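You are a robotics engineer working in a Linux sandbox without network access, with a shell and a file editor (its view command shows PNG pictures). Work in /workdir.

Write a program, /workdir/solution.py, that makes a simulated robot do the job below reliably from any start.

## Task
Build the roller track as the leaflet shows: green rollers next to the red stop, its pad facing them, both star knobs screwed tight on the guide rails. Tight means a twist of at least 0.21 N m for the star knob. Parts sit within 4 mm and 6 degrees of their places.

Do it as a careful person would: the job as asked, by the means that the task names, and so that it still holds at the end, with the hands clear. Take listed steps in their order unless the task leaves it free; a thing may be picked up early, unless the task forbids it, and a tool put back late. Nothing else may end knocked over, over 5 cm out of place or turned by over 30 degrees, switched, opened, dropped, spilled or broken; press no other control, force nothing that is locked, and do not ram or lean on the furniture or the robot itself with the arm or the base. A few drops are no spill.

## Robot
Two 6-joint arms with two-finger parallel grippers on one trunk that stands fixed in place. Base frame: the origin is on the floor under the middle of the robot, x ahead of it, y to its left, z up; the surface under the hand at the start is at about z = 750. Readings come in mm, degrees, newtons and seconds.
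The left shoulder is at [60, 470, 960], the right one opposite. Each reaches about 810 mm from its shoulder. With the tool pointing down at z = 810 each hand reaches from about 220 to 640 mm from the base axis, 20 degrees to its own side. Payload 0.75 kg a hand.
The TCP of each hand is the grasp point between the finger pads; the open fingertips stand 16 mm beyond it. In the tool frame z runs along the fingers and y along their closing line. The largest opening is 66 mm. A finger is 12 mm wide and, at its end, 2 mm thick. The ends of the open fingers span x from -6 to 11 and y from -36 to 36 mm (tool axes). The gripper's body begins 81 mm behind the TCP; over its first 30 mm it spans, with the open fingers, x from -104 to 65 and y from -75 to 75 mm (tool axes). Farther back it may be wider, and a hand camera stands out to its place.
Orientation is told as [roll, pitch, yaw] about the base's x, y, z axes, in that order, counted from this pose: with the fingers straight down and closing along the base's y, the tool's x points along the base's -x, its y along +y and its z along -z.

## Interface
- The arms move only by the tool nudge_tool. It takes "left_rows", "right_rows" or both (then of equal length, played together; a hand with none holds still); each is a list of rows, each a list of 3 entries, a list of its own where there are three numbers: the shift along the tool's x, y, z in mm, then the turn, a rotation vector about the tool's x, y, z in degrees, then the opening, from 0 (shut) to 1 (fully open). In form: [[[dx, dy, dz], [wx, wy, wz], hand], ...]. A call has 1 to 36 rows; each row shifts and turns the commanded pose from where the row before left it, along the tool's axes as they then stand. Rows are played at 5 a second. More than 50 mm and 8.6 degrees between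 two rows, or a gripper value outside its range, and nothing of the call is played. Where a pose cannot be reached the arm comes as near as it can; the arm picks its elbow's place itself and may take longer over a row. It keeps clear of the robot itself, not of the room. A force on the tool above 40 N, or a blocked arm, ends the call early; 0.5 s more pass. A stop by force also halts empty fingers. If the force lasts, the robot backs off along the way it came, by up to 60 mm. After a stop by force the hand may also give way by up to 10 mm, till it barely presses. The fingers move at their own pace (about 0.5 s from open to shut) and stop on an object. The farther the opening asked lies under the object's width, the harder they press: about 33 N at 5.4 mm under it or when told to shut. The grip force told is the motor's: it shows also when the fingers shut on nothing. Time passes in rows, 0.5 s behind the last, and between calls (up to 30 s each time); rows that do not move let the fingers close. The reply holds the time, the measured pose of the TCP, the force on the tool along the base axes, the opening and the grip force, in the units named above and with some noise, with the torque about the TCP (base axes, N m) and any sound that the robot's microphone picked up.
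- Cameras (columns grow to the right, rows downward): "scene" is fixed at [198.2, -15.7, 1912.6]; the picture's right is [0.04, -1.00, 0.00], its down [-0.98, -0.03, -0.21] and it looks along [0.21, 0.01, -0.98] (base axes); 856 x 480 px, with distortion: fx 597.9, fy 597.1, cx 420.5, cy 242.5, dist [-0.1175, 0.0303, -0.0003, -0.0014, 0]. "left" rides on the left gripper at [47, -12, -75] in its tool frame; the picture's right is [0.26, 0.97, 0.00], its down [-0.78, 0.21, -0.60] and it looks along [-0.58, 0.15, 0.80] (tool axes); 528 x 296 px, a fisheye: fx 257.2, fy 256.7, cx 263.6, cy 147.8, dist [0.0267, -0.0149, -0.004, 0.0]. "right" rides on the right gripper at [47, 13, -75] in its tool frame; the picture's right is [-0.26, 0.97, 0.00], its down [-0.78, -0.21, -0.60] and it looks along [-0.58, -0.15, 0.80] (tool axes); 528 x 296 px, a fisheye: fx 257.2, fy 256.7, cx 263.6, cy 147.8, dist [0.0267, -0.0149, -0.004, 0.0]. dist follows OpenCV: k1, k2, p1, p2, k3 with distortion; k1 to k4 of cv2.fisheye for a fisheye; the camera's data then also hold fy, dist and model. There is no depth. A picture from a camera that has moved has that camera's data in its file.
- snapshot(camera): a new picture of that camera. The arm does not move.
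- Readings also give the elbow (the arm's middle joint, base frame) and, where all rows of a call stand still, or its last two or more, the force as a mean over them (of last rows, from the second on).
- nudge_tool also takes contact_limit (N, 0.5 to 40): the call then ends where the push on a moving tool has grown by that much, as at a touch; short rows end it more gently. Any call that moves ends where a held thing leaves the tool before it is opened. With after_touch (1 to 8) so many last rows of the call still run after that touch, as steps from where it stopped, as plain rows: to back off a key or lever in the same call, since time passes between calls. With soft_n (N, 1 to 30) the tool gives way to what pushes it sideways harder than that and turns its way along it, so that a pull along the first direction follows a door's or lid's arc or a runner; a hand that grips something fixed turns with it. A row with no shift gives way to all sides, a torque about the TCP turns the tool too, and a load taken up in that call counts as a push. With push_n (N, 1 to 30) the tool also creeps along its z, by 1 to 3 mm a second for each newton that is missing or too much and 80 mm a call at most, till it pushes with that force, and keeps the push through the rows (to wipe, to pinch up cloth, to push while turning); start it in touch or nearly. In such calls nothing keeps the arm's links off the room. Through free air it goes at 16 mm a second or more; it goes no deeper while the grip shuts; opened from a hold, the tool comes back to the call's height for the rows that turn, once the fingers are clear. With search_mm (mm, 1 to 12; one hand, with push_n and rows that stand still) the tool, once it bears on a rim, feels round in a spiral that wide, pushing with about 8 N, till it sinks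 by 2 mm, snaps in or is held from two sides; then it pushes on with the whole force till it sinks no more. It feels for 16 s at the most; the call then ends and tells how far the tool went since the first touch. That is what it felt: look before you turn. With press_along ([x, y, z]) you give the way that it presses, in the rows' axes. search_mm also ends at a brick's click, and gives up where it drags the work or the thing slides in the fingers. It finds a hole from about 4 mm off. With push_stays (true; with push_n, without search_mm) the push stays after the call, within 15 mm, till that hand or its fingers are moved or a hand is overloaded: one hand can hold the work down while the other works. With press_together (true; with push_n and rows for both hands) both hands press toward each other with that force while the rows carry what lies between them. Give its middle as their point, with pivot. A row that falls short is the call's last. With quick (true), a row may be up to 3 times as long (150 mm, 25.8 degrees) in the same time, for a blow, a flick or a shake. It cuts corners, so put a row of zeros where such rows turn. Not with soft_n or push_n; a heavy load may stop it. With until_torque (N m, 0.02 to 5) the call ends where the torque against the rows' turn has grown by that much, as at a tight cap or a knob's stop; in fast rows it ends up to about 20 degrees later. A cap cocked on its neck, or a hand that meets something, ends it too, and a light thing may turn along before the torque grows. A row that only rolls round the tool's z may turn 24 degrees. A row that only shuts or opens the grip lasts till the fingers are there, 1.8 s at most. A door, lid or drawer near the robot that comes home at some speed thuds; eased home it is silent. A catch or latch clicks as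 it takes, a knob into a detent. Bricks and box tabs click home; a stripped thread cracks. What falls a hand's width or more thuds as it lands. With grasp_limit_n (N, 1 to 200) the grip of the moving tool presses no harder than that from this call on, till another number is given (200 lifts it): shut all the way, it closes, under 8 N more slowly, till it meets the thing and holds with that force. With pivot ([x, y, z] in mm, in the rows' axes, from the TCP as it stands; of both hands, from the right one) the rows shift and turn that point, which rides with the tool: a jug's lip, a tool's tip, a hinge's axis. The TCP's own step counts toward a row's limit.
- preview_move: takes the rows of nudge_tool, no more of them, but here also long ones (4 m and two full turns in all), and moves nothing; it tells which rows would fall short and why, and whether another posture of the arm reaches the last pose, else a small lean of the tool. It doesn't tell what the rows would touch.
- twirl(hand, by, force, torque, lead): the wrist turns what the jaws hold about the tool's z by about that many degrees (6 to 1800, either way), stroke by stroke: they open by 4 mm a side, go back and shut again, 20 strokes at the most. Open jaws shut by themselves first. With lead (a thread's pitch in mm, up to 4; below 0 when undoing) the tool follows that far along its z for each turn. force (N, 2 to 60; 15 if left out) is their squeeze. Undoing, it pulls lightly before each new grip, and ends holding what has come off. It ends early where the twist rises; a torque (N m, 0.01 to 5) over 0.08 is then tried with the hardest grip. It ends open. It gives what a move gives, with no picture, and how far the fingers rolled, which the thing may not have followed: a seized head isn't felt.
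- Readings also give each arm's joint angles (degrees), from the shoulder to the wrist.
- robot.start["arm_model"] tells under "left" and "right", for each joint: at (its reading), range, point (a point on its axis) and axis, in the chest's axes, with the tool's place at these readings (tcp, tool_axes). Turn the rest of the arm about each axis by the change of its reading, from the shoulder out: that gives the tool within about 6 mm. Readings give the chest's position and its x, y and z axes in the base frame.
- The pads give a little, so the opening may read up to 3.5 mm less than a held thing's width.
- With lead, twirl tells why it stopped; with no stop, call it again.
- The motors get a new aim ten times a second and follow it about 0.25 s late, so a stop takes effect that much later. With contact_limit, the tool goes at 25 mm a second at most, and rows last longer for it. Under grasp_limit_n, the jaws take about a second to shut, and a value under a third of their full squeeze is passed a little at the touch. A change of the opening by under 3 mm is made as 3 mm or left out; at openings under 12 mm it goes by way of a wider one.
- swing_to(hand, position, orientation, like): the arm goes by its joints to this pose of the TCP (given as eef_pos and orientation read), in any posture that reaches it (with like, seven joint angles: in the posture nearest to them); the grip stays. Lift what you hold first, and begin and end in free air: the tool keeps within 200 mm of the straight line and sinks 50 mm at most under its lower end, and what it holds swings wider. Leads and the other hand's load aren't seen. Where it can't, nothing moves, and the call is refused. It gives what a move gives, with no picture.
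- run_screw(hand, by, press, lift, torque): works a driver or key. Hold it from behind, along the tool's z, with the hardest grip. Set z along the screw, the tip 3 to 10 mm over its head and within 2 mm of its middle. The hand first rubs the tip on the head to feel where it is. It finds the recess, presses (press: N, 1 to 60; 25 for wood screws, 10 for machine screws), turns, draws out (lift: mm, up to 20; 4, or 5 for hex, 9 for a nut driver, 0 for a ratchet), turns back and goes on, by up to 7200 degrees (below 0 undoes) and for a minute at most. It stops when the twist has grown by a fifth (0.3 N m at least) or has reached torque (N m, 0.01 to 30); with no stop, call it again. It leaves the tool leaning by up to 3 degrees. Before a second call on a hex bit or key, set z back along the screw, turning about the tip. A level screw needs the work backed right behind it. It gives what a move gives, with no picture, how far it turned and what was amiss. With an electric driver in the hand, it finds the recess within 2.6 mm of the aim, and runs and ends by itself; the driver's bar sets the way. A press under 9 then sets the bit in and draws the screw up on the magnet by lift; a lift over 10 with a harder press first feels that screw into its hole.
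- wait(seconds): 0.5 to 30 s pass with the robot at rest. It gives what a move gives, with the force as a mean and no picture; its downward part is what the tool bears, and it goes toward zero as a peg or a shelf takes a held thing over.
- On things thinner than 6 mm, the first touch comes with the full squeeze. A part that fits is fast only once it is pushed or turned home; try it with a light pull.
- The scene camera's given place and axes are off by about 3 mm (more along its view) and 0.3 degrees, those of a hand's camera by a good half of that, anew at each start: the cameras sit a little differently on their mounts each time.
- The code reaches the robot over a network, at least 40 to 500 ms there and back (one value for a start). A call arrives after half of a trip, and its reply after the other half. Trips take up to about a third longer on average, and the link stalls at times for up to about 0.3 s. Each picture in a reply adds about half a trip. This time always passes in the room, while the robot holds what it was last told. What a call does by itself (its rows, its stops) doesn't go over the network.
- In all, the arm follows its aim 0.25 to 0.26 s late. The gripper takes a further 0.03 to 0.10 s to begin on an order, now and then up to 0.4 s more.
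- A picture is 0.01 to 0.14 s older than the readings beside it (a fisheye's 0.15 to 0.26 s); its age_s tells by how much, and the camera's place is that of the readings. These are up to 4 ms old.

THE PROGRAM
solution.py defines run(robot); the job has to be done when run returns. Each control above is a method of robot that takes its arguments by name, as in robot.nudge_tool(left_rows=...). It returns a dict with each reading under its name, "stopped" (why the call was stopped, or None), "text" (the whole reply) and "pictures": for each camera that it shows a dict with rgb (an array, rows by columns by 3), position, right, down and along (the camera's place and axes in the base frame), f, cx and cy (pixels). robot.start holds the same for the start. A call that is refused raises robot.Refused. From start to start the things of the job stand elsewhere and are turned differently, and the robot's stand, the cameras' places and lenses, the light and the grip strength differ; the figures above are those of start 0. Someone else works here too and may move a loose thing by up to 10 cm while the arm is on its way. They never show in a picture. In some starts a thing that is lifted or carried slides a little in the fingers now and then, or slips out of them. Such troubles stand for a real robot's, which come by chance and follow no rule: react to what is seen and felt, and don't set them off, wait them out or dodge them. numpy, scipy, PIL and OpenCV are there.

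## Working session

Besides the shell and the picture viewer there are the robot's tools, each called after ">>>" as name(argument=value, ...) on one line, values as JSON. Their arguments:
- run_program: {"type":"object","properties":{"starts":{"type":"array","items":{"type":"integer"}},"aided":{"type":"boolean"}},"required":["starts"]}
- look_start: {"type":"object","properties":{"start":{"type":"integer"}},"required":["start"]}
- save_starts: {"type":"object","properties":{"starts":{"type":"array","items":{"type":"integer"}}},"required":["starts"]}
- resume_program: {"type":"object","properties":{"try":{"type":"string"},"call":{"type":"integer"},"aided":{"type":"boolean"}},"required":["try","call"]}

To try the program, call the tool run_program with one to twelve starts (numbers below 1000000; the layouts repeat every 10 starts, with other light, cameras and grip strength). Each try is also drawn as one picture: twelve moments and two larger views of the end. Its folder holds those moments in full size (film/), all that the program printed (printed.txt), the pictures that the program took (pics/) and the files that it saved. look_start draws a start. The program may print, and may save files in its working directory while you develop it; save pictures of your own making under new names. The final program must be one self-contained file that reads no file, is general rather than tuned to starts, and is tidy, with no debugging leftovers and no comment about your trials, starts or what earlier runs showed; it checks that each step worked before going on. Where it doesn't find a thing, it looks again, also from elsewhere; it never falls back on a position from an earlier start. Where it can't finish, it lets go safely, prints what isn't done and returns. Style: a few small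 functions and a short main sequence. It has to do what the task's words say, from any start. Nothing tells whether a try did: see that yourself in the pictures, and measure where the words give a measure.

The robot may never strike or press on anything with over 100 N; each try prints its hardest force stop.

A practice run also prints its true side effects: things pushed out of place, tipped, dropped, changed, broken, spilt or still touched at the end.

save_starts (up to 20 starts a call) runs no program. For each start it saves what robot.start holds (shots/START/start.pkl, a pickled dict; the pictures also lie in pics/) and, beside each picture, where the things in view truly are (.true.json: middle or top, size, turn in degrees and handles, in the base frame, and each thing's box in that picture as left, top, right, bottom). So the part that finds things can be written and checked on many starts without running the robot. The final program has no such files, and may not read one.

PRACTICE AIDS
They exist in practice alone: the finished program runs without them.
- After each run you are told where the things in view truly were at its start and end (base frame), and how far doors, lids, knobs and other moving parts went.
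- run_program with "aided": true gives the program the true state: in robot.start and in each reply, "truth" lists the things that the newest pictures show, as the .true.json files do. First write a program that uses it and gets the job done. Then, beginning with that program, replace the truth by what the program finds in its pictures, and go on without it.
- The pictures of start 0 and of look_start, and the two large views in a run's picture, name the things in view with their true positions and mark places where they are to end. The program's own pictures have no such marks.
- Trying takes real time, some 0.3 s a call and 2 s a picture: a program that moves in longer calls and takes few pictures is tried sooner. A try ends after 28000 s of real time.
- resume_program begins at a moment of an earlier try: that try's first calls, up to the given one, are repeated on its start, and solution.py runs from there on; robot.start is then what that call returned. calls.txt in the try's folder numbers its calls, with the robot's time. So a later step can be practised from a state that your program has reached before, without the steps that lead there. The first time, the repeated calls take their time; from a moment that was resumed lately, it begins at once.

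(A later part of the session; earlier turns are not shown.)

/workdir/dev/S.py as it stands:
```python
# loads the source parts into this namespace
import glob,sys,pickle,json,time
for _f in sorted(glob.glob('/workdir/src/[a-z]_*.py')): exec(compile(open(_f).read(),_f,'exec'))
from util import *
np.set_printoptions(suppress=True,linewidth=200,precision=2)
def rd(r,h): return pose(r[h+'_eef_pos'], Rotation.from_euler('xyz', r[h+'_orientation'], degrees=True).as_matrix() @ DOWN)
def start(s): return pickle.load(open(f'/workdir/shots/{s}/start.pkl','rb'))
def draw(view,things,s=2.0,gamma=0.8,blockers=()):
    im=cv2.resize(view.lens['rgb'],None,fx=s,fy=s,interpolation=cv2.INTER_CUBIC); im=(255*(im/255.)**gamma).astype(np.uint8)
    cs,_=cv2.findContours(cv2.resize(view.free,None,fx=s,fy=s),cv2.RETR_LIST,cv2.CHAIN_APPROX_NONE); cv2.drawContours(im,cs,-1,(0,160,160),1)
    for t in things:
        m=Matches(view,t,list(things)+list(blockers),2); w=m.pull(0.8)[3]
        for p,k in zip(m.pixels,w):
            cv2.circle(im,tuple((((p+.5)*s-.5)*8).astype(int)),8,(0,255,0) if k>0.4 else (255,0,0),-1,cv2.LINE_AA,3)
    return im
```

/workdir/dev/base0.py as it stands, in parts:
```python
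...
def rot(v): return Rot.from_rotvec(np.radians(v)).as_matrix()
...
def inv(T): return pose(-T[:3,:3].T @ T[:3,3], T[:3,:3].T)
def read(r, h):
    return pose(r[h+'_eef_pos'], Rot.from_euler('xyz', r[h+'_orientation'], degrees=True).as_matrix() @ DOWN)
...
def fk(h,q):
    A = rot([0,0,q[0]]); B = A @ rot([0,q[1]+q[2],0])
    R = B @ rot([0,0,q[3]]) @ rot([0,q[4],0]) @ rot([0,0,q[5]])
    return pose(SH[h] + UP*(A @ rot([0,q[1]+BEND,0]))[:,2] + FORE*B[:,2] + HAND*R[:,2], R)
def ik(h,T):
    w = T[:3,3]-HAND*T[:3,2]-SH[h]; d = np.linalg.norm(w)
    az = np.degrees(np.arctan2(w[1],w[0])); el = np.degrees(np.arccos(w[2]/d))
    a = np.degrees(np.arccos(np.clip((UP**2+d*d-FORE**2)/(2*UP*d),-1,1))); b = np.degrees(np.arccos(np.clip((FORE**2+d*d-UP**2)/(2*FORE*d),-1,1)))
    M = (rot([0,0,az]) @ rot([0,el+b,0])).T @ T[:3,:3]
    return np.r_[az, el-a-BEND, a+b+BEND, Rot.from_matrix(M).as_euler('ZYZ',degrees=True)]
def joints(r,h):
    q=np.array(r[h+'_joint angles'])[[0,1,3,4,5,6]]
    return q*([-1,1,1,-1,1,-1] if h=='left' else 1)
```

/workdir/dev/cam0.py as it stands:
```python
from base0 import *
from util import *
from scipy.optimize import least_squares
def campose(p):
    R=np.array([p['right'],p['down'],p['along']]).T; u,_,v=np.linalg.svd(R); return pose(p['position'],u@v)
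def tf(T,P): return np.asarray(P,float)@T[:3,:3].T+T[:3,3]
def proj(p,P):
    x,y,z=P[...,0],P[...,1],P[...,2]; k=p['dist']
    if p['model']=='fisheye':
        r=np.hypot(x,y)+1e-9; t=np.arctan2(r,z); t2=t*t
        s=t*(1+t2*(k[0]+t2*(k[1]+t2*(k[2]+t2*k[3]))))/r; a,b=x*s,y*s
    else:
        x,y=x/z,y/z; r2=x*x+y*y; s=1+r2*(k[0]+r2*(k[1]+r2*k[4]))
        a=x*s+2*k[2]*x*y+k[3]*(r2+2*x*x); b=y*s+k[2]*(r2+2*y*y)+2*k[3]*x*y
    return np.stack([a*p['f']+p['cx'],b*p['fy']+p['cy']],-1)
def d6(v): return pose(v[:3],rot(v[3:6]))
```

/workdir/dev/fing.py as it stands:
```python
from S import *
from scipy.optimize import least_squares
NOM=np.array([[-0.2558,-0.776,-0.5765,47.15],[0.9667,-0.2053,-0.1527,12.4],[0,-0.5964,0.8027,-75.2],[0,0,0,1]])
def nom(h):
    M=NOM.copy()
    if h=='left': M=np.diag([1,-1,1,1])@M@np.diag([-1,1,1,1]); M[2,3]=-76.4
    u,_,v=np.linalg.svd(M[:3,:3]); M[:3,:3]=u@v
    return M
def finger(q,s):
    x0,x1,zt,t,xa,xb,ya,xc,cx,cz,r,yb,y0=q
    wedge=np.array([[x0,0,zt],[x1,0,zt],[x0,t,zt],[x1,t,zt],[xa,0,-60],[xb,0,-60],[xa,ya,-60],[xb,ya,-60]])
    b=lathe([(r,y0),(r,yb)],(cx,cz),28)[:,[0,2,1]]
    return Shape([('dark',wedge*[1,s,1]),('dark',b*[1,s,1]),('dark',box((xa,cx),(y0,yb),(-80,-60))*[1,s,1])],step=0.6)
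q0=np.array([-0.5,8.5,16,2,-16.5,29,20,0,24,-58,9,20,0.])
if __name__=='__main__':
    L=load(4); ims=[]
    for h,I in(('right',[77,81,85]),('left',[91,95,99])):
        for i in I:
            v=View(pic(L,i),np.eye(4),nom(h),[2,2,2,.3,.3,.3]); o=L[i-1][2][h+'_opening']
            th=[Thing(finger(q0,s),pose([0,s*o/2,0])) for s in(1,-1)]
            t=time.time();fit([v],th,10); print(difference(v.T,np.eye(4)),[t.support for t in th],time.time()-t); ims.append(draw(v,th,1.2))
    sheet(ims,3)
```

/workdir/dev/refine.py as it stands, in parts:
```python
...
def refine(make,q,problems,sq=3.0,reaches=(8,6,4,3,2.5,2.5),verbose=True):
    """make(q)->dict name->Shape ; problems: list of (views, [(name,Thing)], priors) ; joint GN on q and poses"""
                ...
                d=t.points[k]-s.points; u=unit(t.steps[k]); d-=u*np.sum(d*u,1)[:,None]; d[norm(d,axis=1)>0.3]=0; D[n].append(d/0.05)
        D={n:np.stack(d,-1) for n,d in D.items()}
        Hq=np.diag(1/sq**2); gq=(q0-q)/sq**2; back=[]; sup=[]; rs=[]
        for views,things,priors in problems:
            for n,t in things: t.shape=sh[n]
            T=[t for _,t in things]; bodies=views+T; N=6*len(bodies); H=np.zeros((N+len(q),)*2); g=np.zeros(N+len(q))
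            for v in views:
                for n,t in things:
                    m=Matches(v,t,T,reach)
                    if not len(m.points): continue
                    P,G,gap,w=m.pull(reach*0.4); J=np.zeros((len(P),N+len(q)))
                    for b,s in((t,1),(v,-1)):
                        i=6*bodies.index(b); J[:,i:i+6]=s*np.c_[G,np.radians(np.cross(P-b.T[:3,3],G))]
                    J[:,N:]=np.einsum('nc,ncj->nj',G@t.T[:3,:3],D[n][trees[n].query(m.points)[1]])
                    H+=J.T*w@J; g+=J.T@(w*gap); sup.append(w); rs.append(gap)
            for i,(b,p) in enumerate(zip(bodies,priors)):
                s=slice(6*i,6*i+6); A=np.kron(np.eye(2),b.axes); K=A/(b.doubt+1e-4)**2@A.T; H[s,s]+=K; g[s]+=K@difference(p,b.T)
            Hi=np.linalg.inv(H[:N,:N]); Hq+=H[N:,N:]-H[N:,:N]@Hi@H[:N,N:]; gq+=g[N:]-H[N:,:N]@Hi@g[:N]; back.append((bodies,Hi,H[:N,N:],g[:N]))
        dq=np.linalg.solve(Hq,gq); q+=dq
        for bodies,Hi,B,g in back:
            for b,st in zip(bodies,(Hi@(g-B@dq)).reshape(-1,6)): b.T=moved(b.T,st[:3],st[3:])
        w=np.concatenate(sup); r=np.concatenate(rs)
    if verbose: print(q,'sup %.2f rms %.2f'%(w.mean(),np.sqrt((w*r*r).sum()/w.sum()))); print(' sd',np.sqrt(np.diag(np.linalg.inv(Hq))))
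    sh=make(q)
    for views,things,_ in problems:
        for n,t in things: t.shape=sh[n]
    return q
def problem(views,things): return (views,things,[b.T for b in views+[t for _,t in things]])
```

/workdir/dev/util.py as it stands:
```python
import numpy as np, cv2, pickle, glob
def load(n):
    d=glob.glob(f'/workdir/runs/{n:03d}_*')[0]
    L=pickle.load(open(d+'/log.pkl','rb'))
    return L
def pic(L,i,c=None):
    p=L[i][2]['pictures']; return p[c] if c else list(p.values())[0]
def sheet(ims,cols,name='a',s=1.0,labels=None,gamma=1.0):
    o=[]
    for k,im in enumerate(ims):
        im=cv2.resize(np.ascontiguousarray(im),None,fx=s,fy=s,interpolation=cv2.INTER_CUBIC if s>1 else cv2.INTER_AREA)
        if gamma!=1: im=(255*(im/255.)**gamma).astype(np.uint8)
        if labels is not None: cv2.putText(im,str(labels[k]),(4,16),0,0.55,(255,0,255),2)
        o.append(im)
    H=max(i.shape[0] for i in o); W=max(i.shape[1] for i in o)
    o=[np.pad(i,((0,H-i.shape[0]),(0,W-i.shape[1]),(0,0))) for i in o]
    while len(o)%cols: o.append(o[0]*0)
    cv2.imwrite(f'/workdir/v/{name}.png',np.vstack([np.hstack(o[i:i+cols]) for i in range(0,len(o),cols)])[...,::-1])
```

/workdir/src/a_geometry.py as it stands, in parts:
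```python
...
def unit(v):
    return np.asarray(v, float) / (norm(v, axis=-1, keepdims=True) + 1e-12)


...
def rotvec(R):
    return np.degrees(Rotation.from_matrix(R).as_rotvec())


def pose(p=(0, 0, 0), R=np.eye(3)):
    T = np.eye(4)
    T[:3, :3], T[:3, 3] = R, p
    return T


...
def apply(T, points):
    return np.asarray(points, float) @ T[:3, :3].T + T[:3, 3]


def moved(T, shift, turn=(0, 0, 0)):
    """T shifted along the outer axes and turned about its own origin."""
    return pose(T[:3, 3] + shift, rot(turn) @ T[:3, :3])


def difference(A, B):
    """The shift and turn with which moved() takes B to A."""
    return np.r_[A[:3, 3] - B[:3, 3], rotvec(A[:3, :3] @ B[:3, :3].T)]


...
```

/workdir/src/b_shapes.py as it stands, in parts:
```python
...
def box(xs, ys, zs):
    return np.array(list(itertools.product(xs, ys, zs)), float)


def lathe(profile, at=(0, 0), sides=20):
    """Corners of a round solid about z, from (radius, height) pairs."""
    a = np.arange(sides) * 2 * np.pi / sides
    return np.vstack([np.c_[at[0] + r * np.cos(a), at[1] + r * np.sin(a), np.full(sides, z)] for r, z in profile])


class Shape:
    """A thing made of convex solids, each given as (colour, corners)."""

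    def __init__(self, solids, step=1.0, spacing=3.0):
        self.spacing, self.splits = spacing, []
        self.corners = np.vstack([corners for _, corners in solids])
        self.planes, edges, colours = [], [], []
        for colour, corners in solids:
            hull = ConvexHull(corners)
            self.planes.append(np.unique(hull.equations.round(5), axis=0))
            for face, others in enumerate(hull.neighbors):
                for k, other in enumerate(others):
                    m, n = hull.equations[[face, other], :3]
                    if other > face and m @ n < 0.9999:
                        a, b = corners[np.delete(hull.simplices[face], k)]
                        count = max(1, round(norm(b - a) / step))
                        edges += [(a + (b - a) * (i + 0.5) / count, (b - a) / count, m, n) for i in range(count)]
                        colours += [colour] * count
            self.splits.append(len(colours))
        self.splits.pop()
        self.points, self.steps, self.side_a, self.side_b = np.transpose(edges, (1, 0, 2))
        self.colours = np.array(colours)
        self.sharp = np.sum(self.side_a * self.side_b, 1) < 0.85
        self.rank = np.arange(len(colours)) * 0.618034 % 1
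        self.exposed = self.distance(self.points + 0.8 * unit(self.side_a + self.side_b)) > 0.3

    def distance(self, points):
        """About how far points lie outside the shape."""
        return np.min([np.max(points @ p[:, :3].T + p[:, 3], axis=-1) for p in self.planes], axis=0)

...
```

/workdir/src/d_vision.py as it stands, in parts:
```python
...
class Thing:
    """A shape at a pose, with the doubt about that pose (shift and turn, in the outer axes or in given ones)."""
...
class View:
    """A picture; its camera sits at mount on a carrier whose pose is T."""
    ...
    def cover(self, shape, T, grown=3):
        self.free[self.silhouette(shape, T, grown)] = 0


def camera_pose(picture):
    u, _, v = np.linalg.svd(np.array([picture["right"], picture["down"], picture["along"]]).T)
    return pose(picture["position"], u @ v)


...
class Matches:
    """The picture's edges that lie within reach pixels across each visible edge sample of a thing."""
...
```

```bash
cd /workdir/dev; python - <<'E'
s=open('refine.py').read()
s=s.replace("for b,s in((t,1),(v,-1)):","for b,s in((t,1),(getattr(v,'owner',v),-1)):")
s=s.replace("        w=np.concatenate(sup); r=","            for b in bodies: b.T=getattr(b,'owner',b).T\n        w=np.concatenate(sup); r=")
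s=s.replace("                    m=Matches(v,t,T,reach)\n","                    if t not in getattr(v,'sees',T): continue\n                    m=Matches(v,t,getattr(v,'sees',T),reach)\n")
open('refine.py','w').write(s)
E
cat > fing2.py <<'E'
from refine import *
from fing import nom
def finger(q,s):
    x0,x1,zt,y0,xa,ya,xc,yc,al,cx,cz,r,yi,yb,xo,t=q
    wedge=np.array([[x0,y0,zt],[x1,y0,zt],[x0,y0+t,zt],[x1,y0+t,zt],[xa,ya,-60],[18,ya,-50],[xa,25,-60],[xc,yc,-40]])
    T=pose([0,0,cz],rot([al,0,0]))
    b=apply(T,lathe([(r,yi),(r,yb)],(cx,0),28)[:,[0,2,1]])
    sh= Shape([('dark',c*[1,s,1]) for c in (wedge,b,apply(T,box((-10,xo),(yi,yb),(-30,-5))))],step=0.6); sh.sharp[:]=False
    return sh
make=lambda q:{s:finger(q,s) for s in(1,-1)}
q=np.array([-1.7,8.6,16,0,-26,6,18.5,29,4.5,20,-54.5,8.4,6.3,26,19.5,1.5])
L=load(4); P=[]
for h,I in(('right',[77,79,81,83]),('left',[91,93,95,97])):
    vs=[];th=[]
    for i in I:
        o=L[i-1][2][h+'_opening']
        v=View(pic(L,i),pose(nom(h)[:3,3]+([.8,-.5,0] if h=='right' else [0,2.7,2.8])),pose(R=nom(h)[:3,:3]),[1,1,1,.1,.1,.1]); t=[(s,Thing(None,pose([0,s*o/2,0]))) for s in(1,-1)]
        vs.append(v); v.owner=vs[0]; v.sees=[a for _,a in t]; th+=t
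    P.append(problem(vs,th))
q=refine(make,q,P,reaches=(16,16,12,12,8,8,6,4,3),sq=1.)
for st in range(1,20):
    for h in('right','left'):
        P.append(problem([View(start(st)['pictures'][h],pose(nom(h)[:3,3]),pose(R=nom(h)[:3,:3]),[1,1,1,.1,.1,.1])],[(s,Thing(None,pose([0,s*33,0]))) for s in(1,-1)]))
q=refine(make,q,P[2:],reaches=(20,16,12,10,8,6,4),sq=.001,verbose=False)
q=refine(make,q,P,reaches=(6,4,3,3,2.5,2.5))
D=np.array([difference(p[0][0].T,p[2][0]) for p in P]); print(D[:8]); print(D[2::2].mean(0),D[3::2].mean(0),D[2:].std(0))
sheet([draw(v,v.sees,1.2) for p in P[:2] for v in [p[0][i] for i in (0,2,3)]],3)
E
python fing2.py
```

```text
[ -1.25   8.74   8.9    0.1  -25.62   6.84  18.15  24.12   1.58  18.32 -57.91   9.48   9.02  26.68  19.54   1.47] sup 0.64 rms 0.63
 sd [0.37 0.37 0.21 0.05 0.37 0.05 0.36 0.15 0.12 0.35 0.09 0.04 0.06 0.06 0.35 0.21]
[ -1.15   8.69   9.4    0.02 -25.98   6.83  18.7   23.05   3.16  18.85 -57.71   9.01   7.54  26.27  19.38   1.96] sup 0.61 rms 0.42
 sd [0.16 0.16 0.11 0.03 0.17 0.04 0.15 0.07 0.07 0.15 0.05 0.02 0.04 0.05 0.15 0.14]
[[  0.29   0.24  -5.93  -0.06  -0.18  -0.05]
 [  0.01  -0.37  -5.75  -0.21  -0.01   0.15]
 [  2.31  -0.97 -10.92  -0.    -0.22  -0.1 ]
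 [  2.44  -0.18  -5.86   0.03   0.02  -0.07]
 [  0.88  -0.33  -6.18   0.03  -0.05   0.02]
 [ -1.     0.19  -5.85  -0.06  -0.13   0.01]
 [  1.01   1.63  -7.85   0.02  -0.11  -0.06]
 [ -2.4   -1.25  -5.06   0.17  -0.18  -0.25]]
[-0.    0.14 -7.4  -0.01 -0.1   0.01] [-0.08  0.05 -5.89 -0.   -0.04 -0.04] [1.47 1.08 1.94 0.06 0.07 0.08]
```

View /workdir/v/a.png

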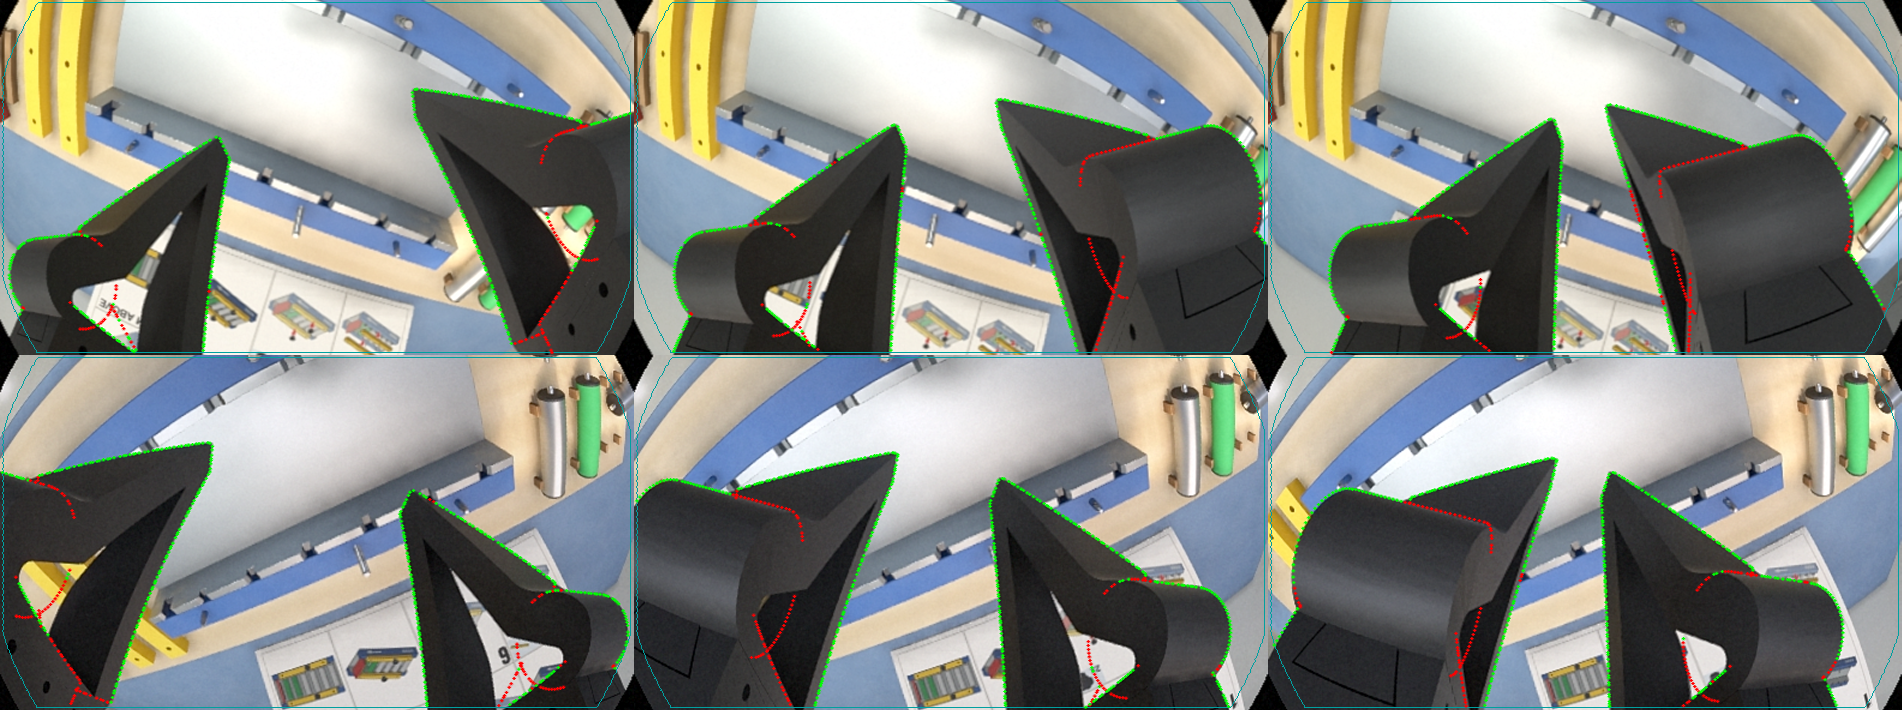

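```bash
cd /workdir/src; cat > c_parts.py <<'E'
def finger_shape(side):
    wedge = np.vstack([box((-1.15, 8.7), (0, 2), [16]), box([-26], (6.8, 25), [-53.4]), [18, 6.8, -43.4], [18.7, 23, -33.4]])
    root = pose([0, 0, -51.1], rot(3.2 * X))
    bulge = apply(root, lathe([(9, 7.5), (9, 26.3)], (18.85, 0), 28)[:, [0, 2, 1]])
    plate = apply(root, box((-10, 19.4), (7.5, 26.3), (-30, -5)))
    return Shape([("dark", c * [1, side, 1]) for c in (wedge, bulge, plate)], step=0.6, creases=False)


FINGERS = {side: finger_shape(side) for side in (1, -1)}


E
sed -i 's/def __init__(self, solids, step=1.0, spacing=3.0):/def __init__(self, solids, step=1.0, spacing=3.0, creases=True):/; s/self.sharp = np.sum(self.side_a \* self.side_b, 1) < 0.85/self.sharp = creases \& (np.sum(self.side_a * self.side_b, 1) < 0.85)/' b_shapes.py
cd ../dev; cat > hv.py <<'E'
from refine import *
def mount(st,h):
    p=st['pictures'][h]; M=inv(rd(st,h))@camera_pose(p)
    v=View(p,pose(M[:3,3]),pose(R=M[:3,:3]),[2,2,2,.05,.05,.05]); th=[Thing(FINGERS[s],pose([0,33*s,0])) for s in(1,-1)]
    fit([v],th,24); return v.camera
def handview(L,i,M,doubt=(6,6,6,3,3,3),E=None):
    h=L[i][1]['camera']; j=i
    while 'clock' not in L[j][2]: j-=1
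    r=L[j][2]; T=rd(r,h); v=View(pic(L,i),T,M,doubt); v.read=T; v.r=r
    for s in(1,-1): v.cover(FINGERS[s],T@pose([0,s*r[h+'_opening']/2,0]))
    if E is not None: v.T=E(T)
    return v
E
cat > frm.py <<'E'
from hv import *
def frame(q):
    H,vi,vl,fl,vp,hs,wt,wn,ch,dn,st,sw,sd,us,rp,hp,rs=q
    so=[('steel',box((-180,180),(-vl,vl),(0,fl)))]
    for s in(1,-1):
        so.append(('blue',box((-180,180),(s*vi,s*98),(0,H))))
        cuts=[(-180,0,0)]+[(u,wt,wn) for u in np.arange(6)*52-150]+[(us,st,sw),(180,0,0)]
        for (a,ta,na),(b,tb,nb) in zip(cuts,cuts[1:]):
            so.append(('steel',np.vstack([box((a+ta,b-tb),(s*vl,s*vi),[H]),box((a+na,b-nb),(s*vl,s*vi),(H-ch,0))])))
        so.append(('steel',box((-170,130),(s*vl,s*vi),(0,H-dn)))); so.append(('steel',box((130,175),(s*vl,s*vi),(0,H-sd))))
        so.append(('steel',lathe([(rs,H-1),(rs,hs)],(-30,s*vp),12)))
        for u in(-120,120): so.append(('steel',lathe([(rp,H-1),(rp,H+hp-4),(1.5,H+hp)],(u,s*vp),12)))
    return {'f':Shape(so,step=1.5)}
if __name__=='__main__':
    q=np.array([51,70,62.3,4,80,82,6.2,3.2,4,12,9.7,6.7,20,156,3,13,3])
    F=pose([425,-20,762],rot(-90*Z)); P=[]; sh=frame(q)['f']; print(len(sh.points))
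    for n,I in((3,[4,6,8,10,12,14,16,18]),(4,[77,91])):
        L=load(n); M={h:mount(L[0][2],h) for h in('left','right')}
        for i in I:
            v=handview(L,i,M[L[i][1]['camera']]); t=Thing(sh,F); p=problem([v],[('f',t)]); t0=time.time(); fit([v],[t],30); print(i,difference(v.T,v.read),t.support,t.samples,time.time()-t0); P.append(p)
    q=refine(frame,q,P,reaches=(4,3,2.5,2.5,2,2))
    sheet([draw(p[0][0],[t for _,t in p[1]],1.7) for p in [P[i] for i in(1,2,5,7)]],2)
E
python frm.py
```

```text
11276
4 [-3.4   5.69 -2.07 -0.94 -3.62  0.35] 0.7418088264248225 1134 0.12757110595703125
6 [-1.5   5.78 -1.47 -0.92 -4.28  0.74] 0.5434724985655397 480 0.14128804206848145
8 [-2.13  5.3  -0.82 -0.58 -3.19  0.75] 0.7130496490174426 1072 0.1344456672668457
10 [-2.58  6.36  1.25  0.01 -3.05  0.77] 0.7073001299775383 1018 0.12690997123718262
12 [-0.23  4.31  2.73 -0.79 -2.31  1.48] 0.6366943530509767 1232 0.13026881217956543
14 [-1.47  7.62  1.54 -0.2  -2.44  1.46] 0.7032831988473276 1049 0.1208045482635498
16 [-2.51  7.64  2.31 -0.4  -2.25  0.99] 0.7258078560165104 863 0.126007080078125
18 [-1.96  5.35  1.68 -0.16 -2.67  1.47] 0.6154665559477738 1126 0.13831663131713867
77 [-3.62  6.42 -0.37  0.2  -3.44  0.23] 0.6634833164151113 971 0.12827730178833008
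91 [-2.94 -9.44 -2.01  1.4  -5.13 -2.53] 0.6557109604324557 908 0.12347793579101562
[ 44.1   70.1   62.25   1.58  80.27  76.49   6.28   3.38   3.09   9.66   9.41   6.7   18.83 156.35   2.8   15.8    2.08] sup 0.61 rms 0.40
 sd [0.51 0.03 0.03 0.52 0.07 0.55 0.05 0.05 0.13 0.2  0.14 0.11 0.37 0.1  0.1  0.29 0.06]
```

View /workdir/v/a.png

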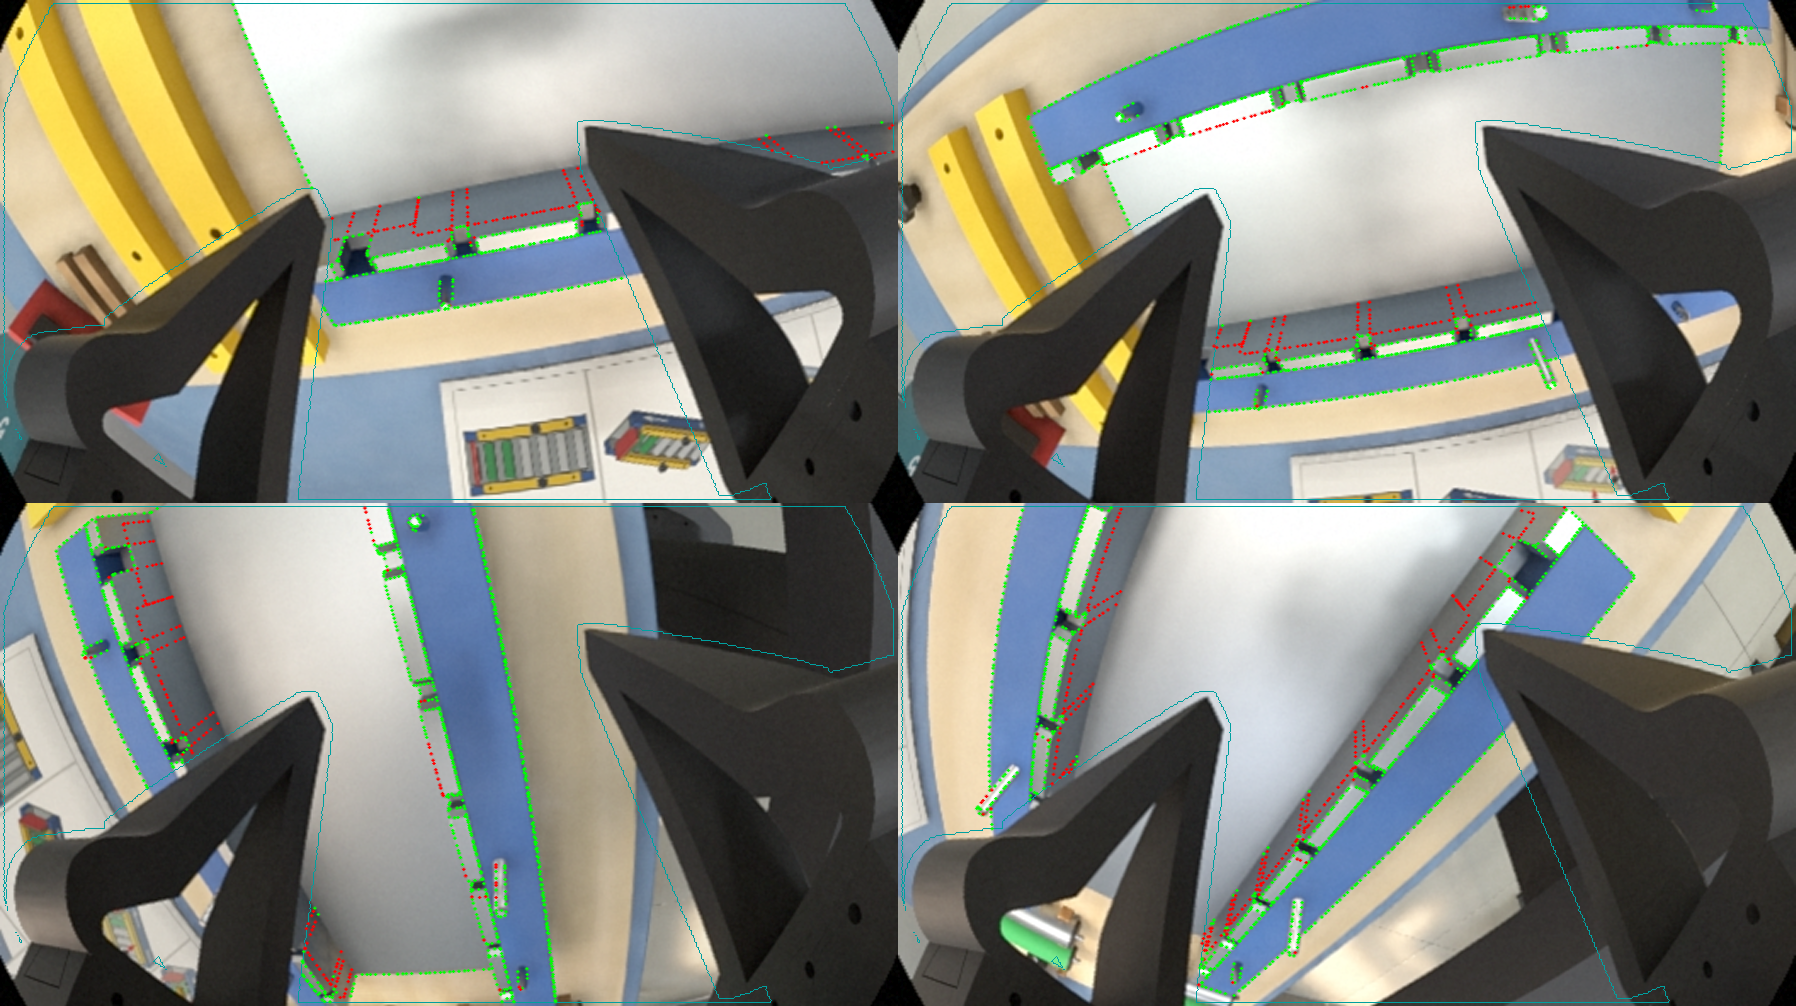

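```bash
cd /workdir/src; python - <<'E'
s=open('b_shapes.py').read()
s=s.replace("""> 0.3

    def distance""","""> 0.3
        for a, b in ((self.side_a, self.side_b), (self.side_b, self.side_a)):
            beyond = self.points + 0.7 * unit(b - a * np.sum(a * b, 1)[:, None]) - 0.3 * a
            self.exposed &= (self.distance(beyond) > -0.1) | (self.colours != "steel")

    def distance""")
open('b_shapes.py','w').write(s)
E
cd ../dev; cat > prt.py <<'E'
from hv import *
from frm import frame
def parts(q):
    H,hs,fl, rh,hm,he, pl,pz0,pz1,pt, lr,lc,cr,hz,hr,tz,rb, bl,rc,ra = q
    o=frame([H,70,62.2,fl,80,hs,6.3,3.3,3,10,9.5,6.5,19,156,2.9,16,2.6])
    o['rail']=Shape([('yellow',box((-140,140),(-15,15),(-10,10)))]+[('dark',lathe([(rh,-10.05),(rh,10.05)],(u,0))) for u in(-he,hm,he)])
    o['stop']=Shape([('red',box((-68,68),(-6,6),(-30,30))),('dark',box((-pl,pl),(5,pt),(pz0,pz1)))])
    o['knob']=Shape([('dark',lathe([(hr,-13),(hr,2)])),('dark',lathe([(cr,hz),(cr,tz),(6,13)]))]+[('dark',lathe([(lr-rb,hz),(lr,hz+rb),(lr,tz-rb),(lr-rb,tz)],lc*rot(60*k*Z)[:2,0],12)) for k in range(6)],step=0.7,spacing=2,creases=False)
    for n,c in(('steel','steel'),('green','green')):
        o[n]=Shape([(k,s[:,[2,0,1]]) for k,s in[(c,lathe([(15,-bl),(15,bl)],sides=32)),('dark',lathe([(rc,-60),(rc,60)],sides=32)),('steel',lathe([(ra,-68),(ra,68)],sides=12))]])
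    o['board']=Shape([('wood',box((-180,180),(-450,450),(-12,0)))],step=2,spacing=5)
    return o
q=np.array([49,82,6, 3.6,-30,120, 50,-5,24,14, 4.5,12,13,1,8,12,1.2, 58,14,3])
sh=parts(q); P=[]; fl=[.5,.5,0,0,0,.3]
def things(s):
    T=[]
    for t in json.load(open(f'/workdir/shots/{s}/pics/000_scene.true.json'))['things']:
        c=np.array(t['centre']); y=t['yaw']; n=t['name']
        if 'frame' in n: T.append(('f',pose(c-41*Z,rot(y*Z))))
        if 'rail' in n: T.append(('rail',pose(c,rot(y*Z))))
        if 'board' in n: T.append(('board',pose(c)))
        if 'stop' in n and t['tilt']==0: T.append(('stop',pose(c,rot((y+90)*Z))@pose([0,-4,0])))
        if 'knob' in n and t['tilt']==0: T.append(('knob',pose(c,rot(y*Z))))
        if 'roller' in n and 'board' not in n: T.append((n[:5],pose(c,rot((y+90)*Z))))
    return [(n,Thing(sh[n],T,0 if n=='board' else [.5,.5,0,0,0,20] if n=='knob' else fl)) for n,T in T]
if __name__=='__main__':
  for n,I in((3,[2,4,8,12,18,20,22,24,26,28,30,32,34]),(4,[77,91])):
    L=load(n); M={h:mount(L[0][2],h) for h in('left','right')}
    for i in I:
        v=handview(L,i,M[L[i][1]['camera']],E=lambda T:moved(T,[0,0,0],[0,-3,0])); t=things(0); p=problem([v],t); fit([v],[a for _,a in t],30); print(i,difference(v.T,v.read)); P.append(p)
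  for s in(1,3,4,7,11,13):
    st=start(s)
    for h in('left','right'):
        v=handview([('s',{'camera':h},{**st,'pictures':{h:st['pictures'][h]}})],0,mount(st,h),E=lambda T:moved(T,[0,0,0],[0,-3,0])); t=things(s); p=problem([v],t); fit([v],[a for _,a in t],30); print(s,h,difference(v.T,v.read)); P.append(p)
  q=refine(parts,q,P,reaches=(6,4,3,2.5,2.5,2))
  sheet([draw(p[0][0],[t for _,t in p[1]],1.7) for p in [P[i] for i in(0,6,7,10)]],2)
E
time python prt.py
```

```text
2 [ 1.67  1.14  2.36  4.88 -2.83 -4.69]
4 [-2.37  5.3  -2.81 -0.81 -3.03  0.43]
8 [-1.93  5.14 -2.44 -0.56 -3.05  0.59]
12 [-0.94  4.55  0.49 -0.55 -2.56  1.54]
18 [-3.15  4.93 -0.3   0.04 -2.61  1.24]
20 [ 0.06  1.11 -2.62 -1.43 -2.44  1.43]
22 [ 0.07  2.53 -1.1  -0.68 -2.01  2.04]
24 [ 1.37 -1.11 -1.01 -0.72 -2.07  2.47]
26 [ 0.   -2.41  0.47 -0.4  -2.52  2.49]
28 [-7.06 -0.14  2.35 -2.92 -7.33 -0.09]
30 [-0.24  0.55  2.05 -2.22 -1.93  1.67]
32 [ 0.52  2.14  1.85 -1.69 -2.02  1.88]
34 [-1.06 -1.07  0.85 -2.12 -2.35  0.99]
77 [-2.91  5.73 -1.1   0.09 -2.97  0.33]
91 [-3.26 -8.21 -3.58  1.27 -4.98 -2.7 ]
1 left [-6.31 -0.07  4.46 -3.99  3.66 -0.3 ]
1 right [ 0.26 -2.93  2.18 -0.88  1.07  1.64]
3 left [ 1.26 -3.95  2.75  1.05 -2.62 -0.71]
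3 right [ 0.32  3.11  1.8  -0.73 -1.86  2.84]
4 left [-0.37  2.75  0.09  1.3   0.37  0.27]
4 right [-1.98 -2.27  0.66  0.04  1.61 -3.4 ]
7 left [ 4.05  5.35  1.33  3.16 -1.44 -0.54]
7 right [-2.67  4.57  2.92  2.32  0.17  1.56]
11 left [-6.67  0.64  4.83 -4.01  3.64 -0.47]
11 right [ 0.33 -3.12  2.36 -0.9   1.32  1.45]
13 left [ 1.4  -3.    2.7   1.61 -2.09 -1.31]
13 right [ 1.37  3.05  1.08 -0.94 -1.88  2.9 ]
[ 49.4   82.     7.12   3.54 -29.78 120.05  49.41   1.49  25.77  13.68   5.1   11.81  15.09  -0.32   8.71  11.7    1.09  58.77  15.12   1.96] sup 0.71 rms 0.44
 sd [0.08 0.26 0.16 0.06 0.21 0.11 0.2  0.31 0.34 0.09 0.26 0.29 0.1  0.28 0.16 0.23 0.24 0.18 0.05 0.17]
real	1m54.882s
user	3m3.495s
sys	0m0.928s
```

View /workdir/v/a.png

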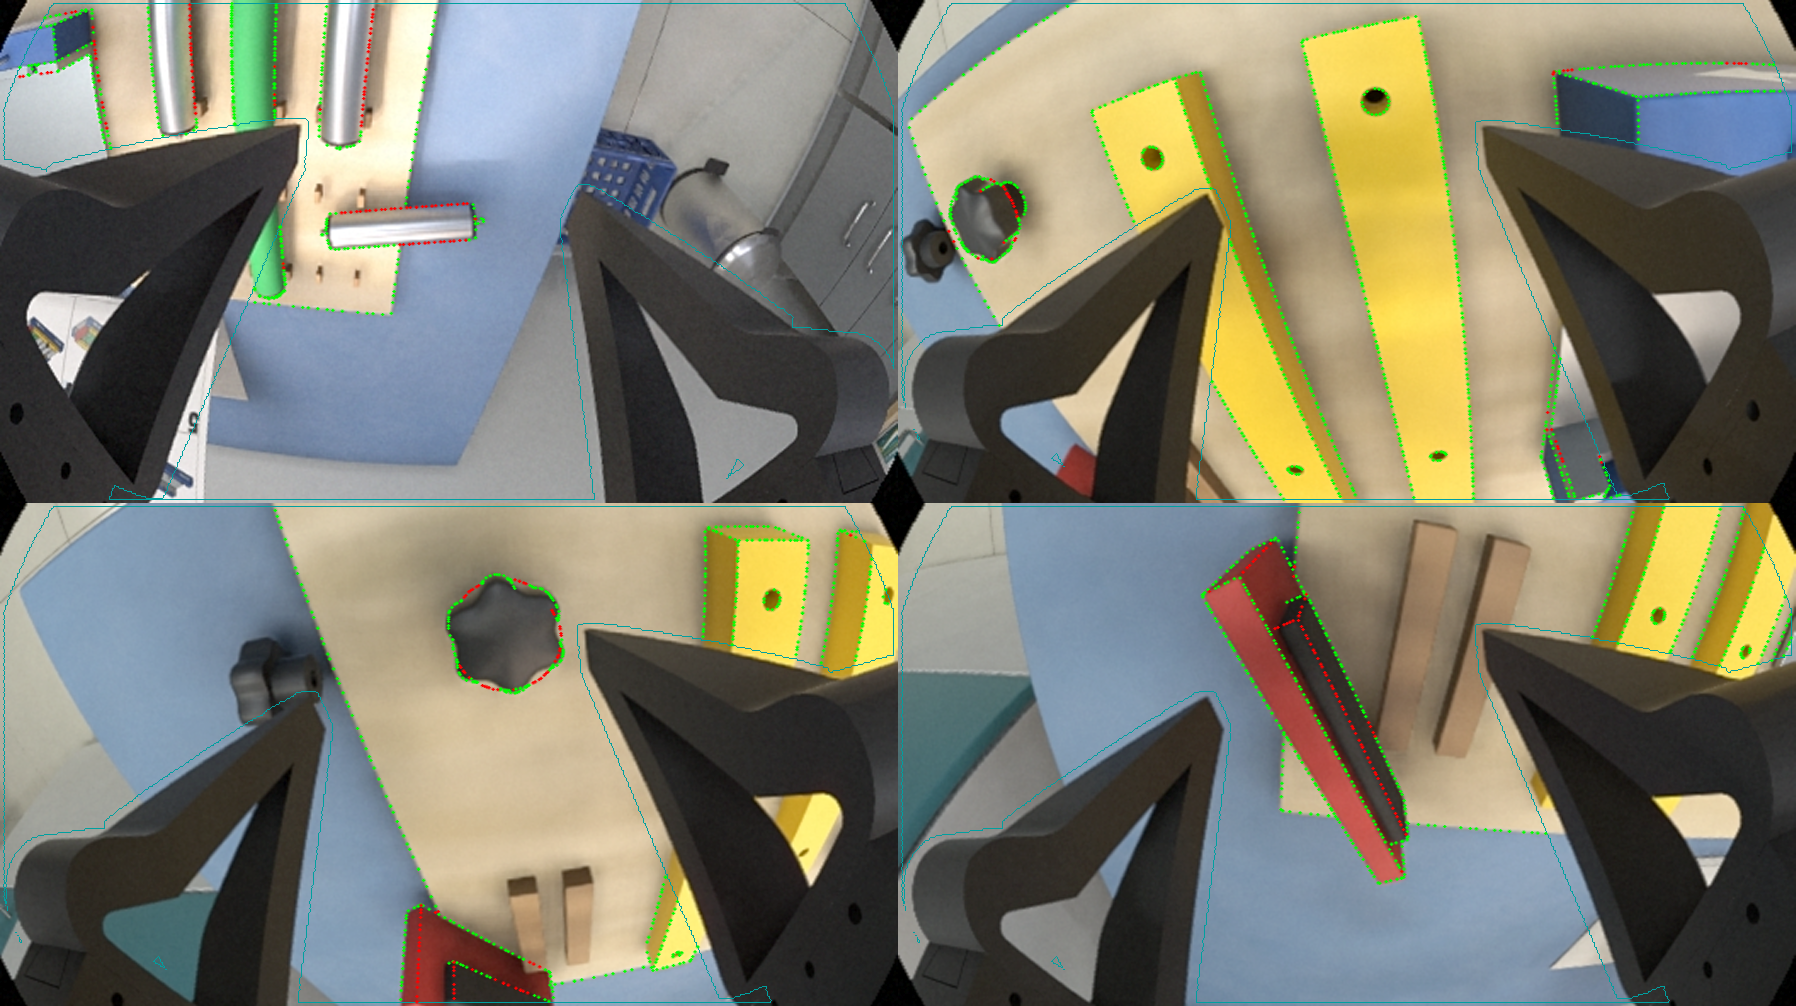

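```bash
cd /workdir/dev && cat > jac.py <<'E'
from cam0 import *
np.set_printoptions(suppress=True,linewidth=200,formatter={'float':lambda x:'%5.2f'%x})
def jac(h,q):
    T=fk(h,q); J=[]
    for j in range(6):
        U=fk(h,q+np.eye(6)[j]*.01); J.append(np.r_[(U[:3,3]-T[:3,3])/1000,np.radians(rotvec(U[:3,:3]@T[:3,:3].T))]/np.radians(.01))
    return np.array(J).T
def tau(r,h): return jac(h,joints(r,h)).T@np.r_[r[h+'_force'],r[h+'_ft_torque']]
E
python - <<'E'
from jac import *
L=load(4)
cmd=read(L[0][2],'right'); E=[];Tq=[]
for i,(n,k,r) in enumerate(L[:74]):
    for row in k.get('right_rows',[]): cmd=cmd@pose(row[0],rot(row[1]))
    M=read(r,'right'); q=ik('right',M); qc=ik('right',cmd); E.append(qc-q); Tq.append(tau(r,'right'))
    if 1<i<20: print(i,n[:4],'c-q',qc-q,'tau',Tq[-1])
E=np.array(E);Tq=np.array(Tq)
for a,b in((2,38),(38,74)):
  for j in range(6):
    p=np.polyfit(E[a:b,j],Tq[a:b,j],1); print(j,p,'corr %.2f'%np.corrcoef(E[a:b,j],Tq[a:b,j])[0,1],'tau range',np.percentile(Tq[a:b,j],[0,10,90,100]))
for i in list(range(75,86))+list(range(89,100)):
    r=L[i][2]; h='right' if i<87 else 'left'
    if 'clock' in r: print(i,r['clock'],joints(r,h),tau(r,h))
E
```

```text
2 nudg c-q [ 0.23  0.51 -0.62 -0.31 -0.30 -0.03] tau [-0.16  0.68  3.46 -0.20  2.93  0.01]
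3 wait c-q [ 0.21  0.38 -0.42 -0.36 -0.24 -0.04] tau [ 0.23  0.81  3.46 -0.03  2.86  0.00]
4 wait c-q [ 0.22  0.43 -0.48 -0.40 -0.09  0.07] tau [-0.02  0.73  3.09 -0.12  2.54 -0.01]
5 nudg c-q [ 0.25  0.23  0.28 -0.31 -0.23  0.45] tau [-0.26 -1.93 -1.62 -0.15 -0.21  0.02]
6 wait c-q [ 0.16  0.23  0.11 -0.31 -0.06  0.35] tau [-0.30 -1.34 -1.10 -0.21 -0.09 -0.04]
7 nudg c-q [ 0.07  0.46 -0.52 -0.50 -0.13  0.09] tau [-0.13  1.27  4.08  0.09  3.20  0.05]
8 nudg c-q [ 0.37 -0.92  0.24 -0.21 -0.24  0.11] tau [-0.69  1.49  1.96 -0.28  0.92  0.00]
9 nudg c-q [ 0.08 -0.17  0.70 -0.09 -0.03  0.53] tau [ 0.57 -1.15 -0.49  0.07  0.09 -0.00]
10 nudg c-q [ 0.40 -1.14  0.03 -0.65  0.10  0.27] tau [-0.48  1.96  1.28 -0.07 -0.06  0.02]
11 nudg c-q [ 0.14 -1.46  0.52 -0.04  0.07  0.29] tau [-0.56 -0.46 -4.38 -0.27 -3.89 -0.04]
12 nudg c-q [ 0.24 -1.23  0.03 -0.19 -0.02  0.38] tau [-0.08 -0.70 -5.19 -0.08 -3.99 -0.06]
13 nudg c-q [ 0.11 -0.25 -0.31 -0.64  0.29  0.19] tau [ 0.38  1.52  2.70  0.25  1.39 -0.01]
14 nudg c-q [ 0.28  0.28 -0.20 -0.65 -0.47  0.17] tau [-0.15  0.87  3.96  0.12  3.28  0.05]
15 nudg c-q [ 0.25 -0.65 -0.10  0.03 -0.07 -0.21] tau [-0.58  0.55 -1.22 -0.26 -1.14 -0.01]
16 nudg c-q [ 0.38 -1.24  0.21 -0.82  0.32  0.41] tau [-0.01 -0.54 -4.58  0.10 -3.95 -0.01]
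17 wait c-q [ 0.33 -1.14  0.06 -0.59  0.14  0.33] tau [-0.19  0.15 -3.25  0.01 -3.12 -0.00]
18 nudg c-q [ 0.04  0.61 -0.58 -0.51 -0.06  0.39] tau [-0.23  1.36  4.21  0.07  3.03  0.05]
19 nudg c-q [ 0.14 -1.04 -0.23 -0.22  0.17  0.40] tau [ 0.10 -0.85 -4.84 -0.08 -3.58 -0.03]
0 [-0.82  0.05] corr -0.38 tau range [-0.69 -0.45  0.34  0.57]
1 [-0.19  0.49] corr -0.09 tau range [-1.93 -1.10  2.13  2.96]
2 [-4.75 -0.11] corr -0.60 tau range [-5.19 -4.48  3.71  4.31]
3 [-0.40 -0.16] corr -0.59 tau range [-0.28 -0.21  0.17  0.25]
4 [-2.68 -0.43] corr -0.33 tau range [-3.99 -3.62  2.89  3.28]
5 [-0.04  0.01] corr -0.34 tau range [-0.06 -0.03  0.04  0.05]
0 [-0.01  0.02] corr -0.01 tau range [-0.31 -0.25  0.26  0.34]
1 [-0.65  0.06] corr -0.43 tau range [-0.79 -0.58  1.28  1.93]
2 [-4.99 -0.64] corr -0.77 tau range [-2.93 -2.73  2.48  2.95]
3 [-0.46 -0.43] corr -0.62 tau range [-0.34 -0.13  0.25  0.34]
4 [-0.93 -0.36] corr -0.21 tau range [-2.07 -1.52  1.05  1.92]
5 [-0.03  0.03] corr -0.14 tau range [-0.10 -0.06  0.07  0.11]
75 110.9 [53.90 61.10 14.80 -0.90 110.70 16.40] [ 0.48 -0.38  0.51  0.15  1.25  0.02]
76 112.5 [53.90 61.10 14.70 -0.90 110.70 16.40] [ 0.07 -0.31  0.48 -0.01  1.13 -0.00]
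78 115.0 [53.90 62.00 13.10 -0.90 111.70 16.30] [ 0.12 -0.55 -0.13  0.13  0.29 -0.04]
80 117.5 [53.90 62.40 13.60 -0.90 111.20 16.30] [-0.37  0.63  0.01 -0.02 -0.55 -0.03]
82 119.9 [53.90 62.40 13.70 -0.90 111.20 16.30] [ 0.04  1.16  0.26 -0.06 -0.58  0.06]
84 122.4 [53.90 62.10 12.80 -0.90 111.70 16.40] [-0.14 -1.13 -0.34  0.07  0.42 -0.03]
89 135.2 [-54.20 61.10 14.70  1.20 110.70 -16.70] [ 0.11 -0.43  0.65 -0.08  1.55  0.03]
90 136.7 [-54.20 61.10 14.60  1.20 110.80 -16.70] [ 0.24 -0.69  0.29  0.01  1.13  0.03]
92 139.2 [-54.20 61.20 15.50  1.20 110.30 -16.30] [-0.17 -0.35 -0.57  0.04 -0.68 -0.05]
94 141.6 [-54.20 61.40 14.10  1.30 111.00 -16.30] [-0.31 -0.82  0.23 -0.02  1.17 -0.07]
96 144.2 [-54.20 61.60 13.50  1.20 111.30 -16.30] [ 0.03 -0.88  0.14  0.10  1.07 -0.04]
98 146.8 [-54.20 62.20 12.40  1.20 111.90 -16.30] [ 0.01 -1.37 -0.49 -0.13  0.35  0.03]
```

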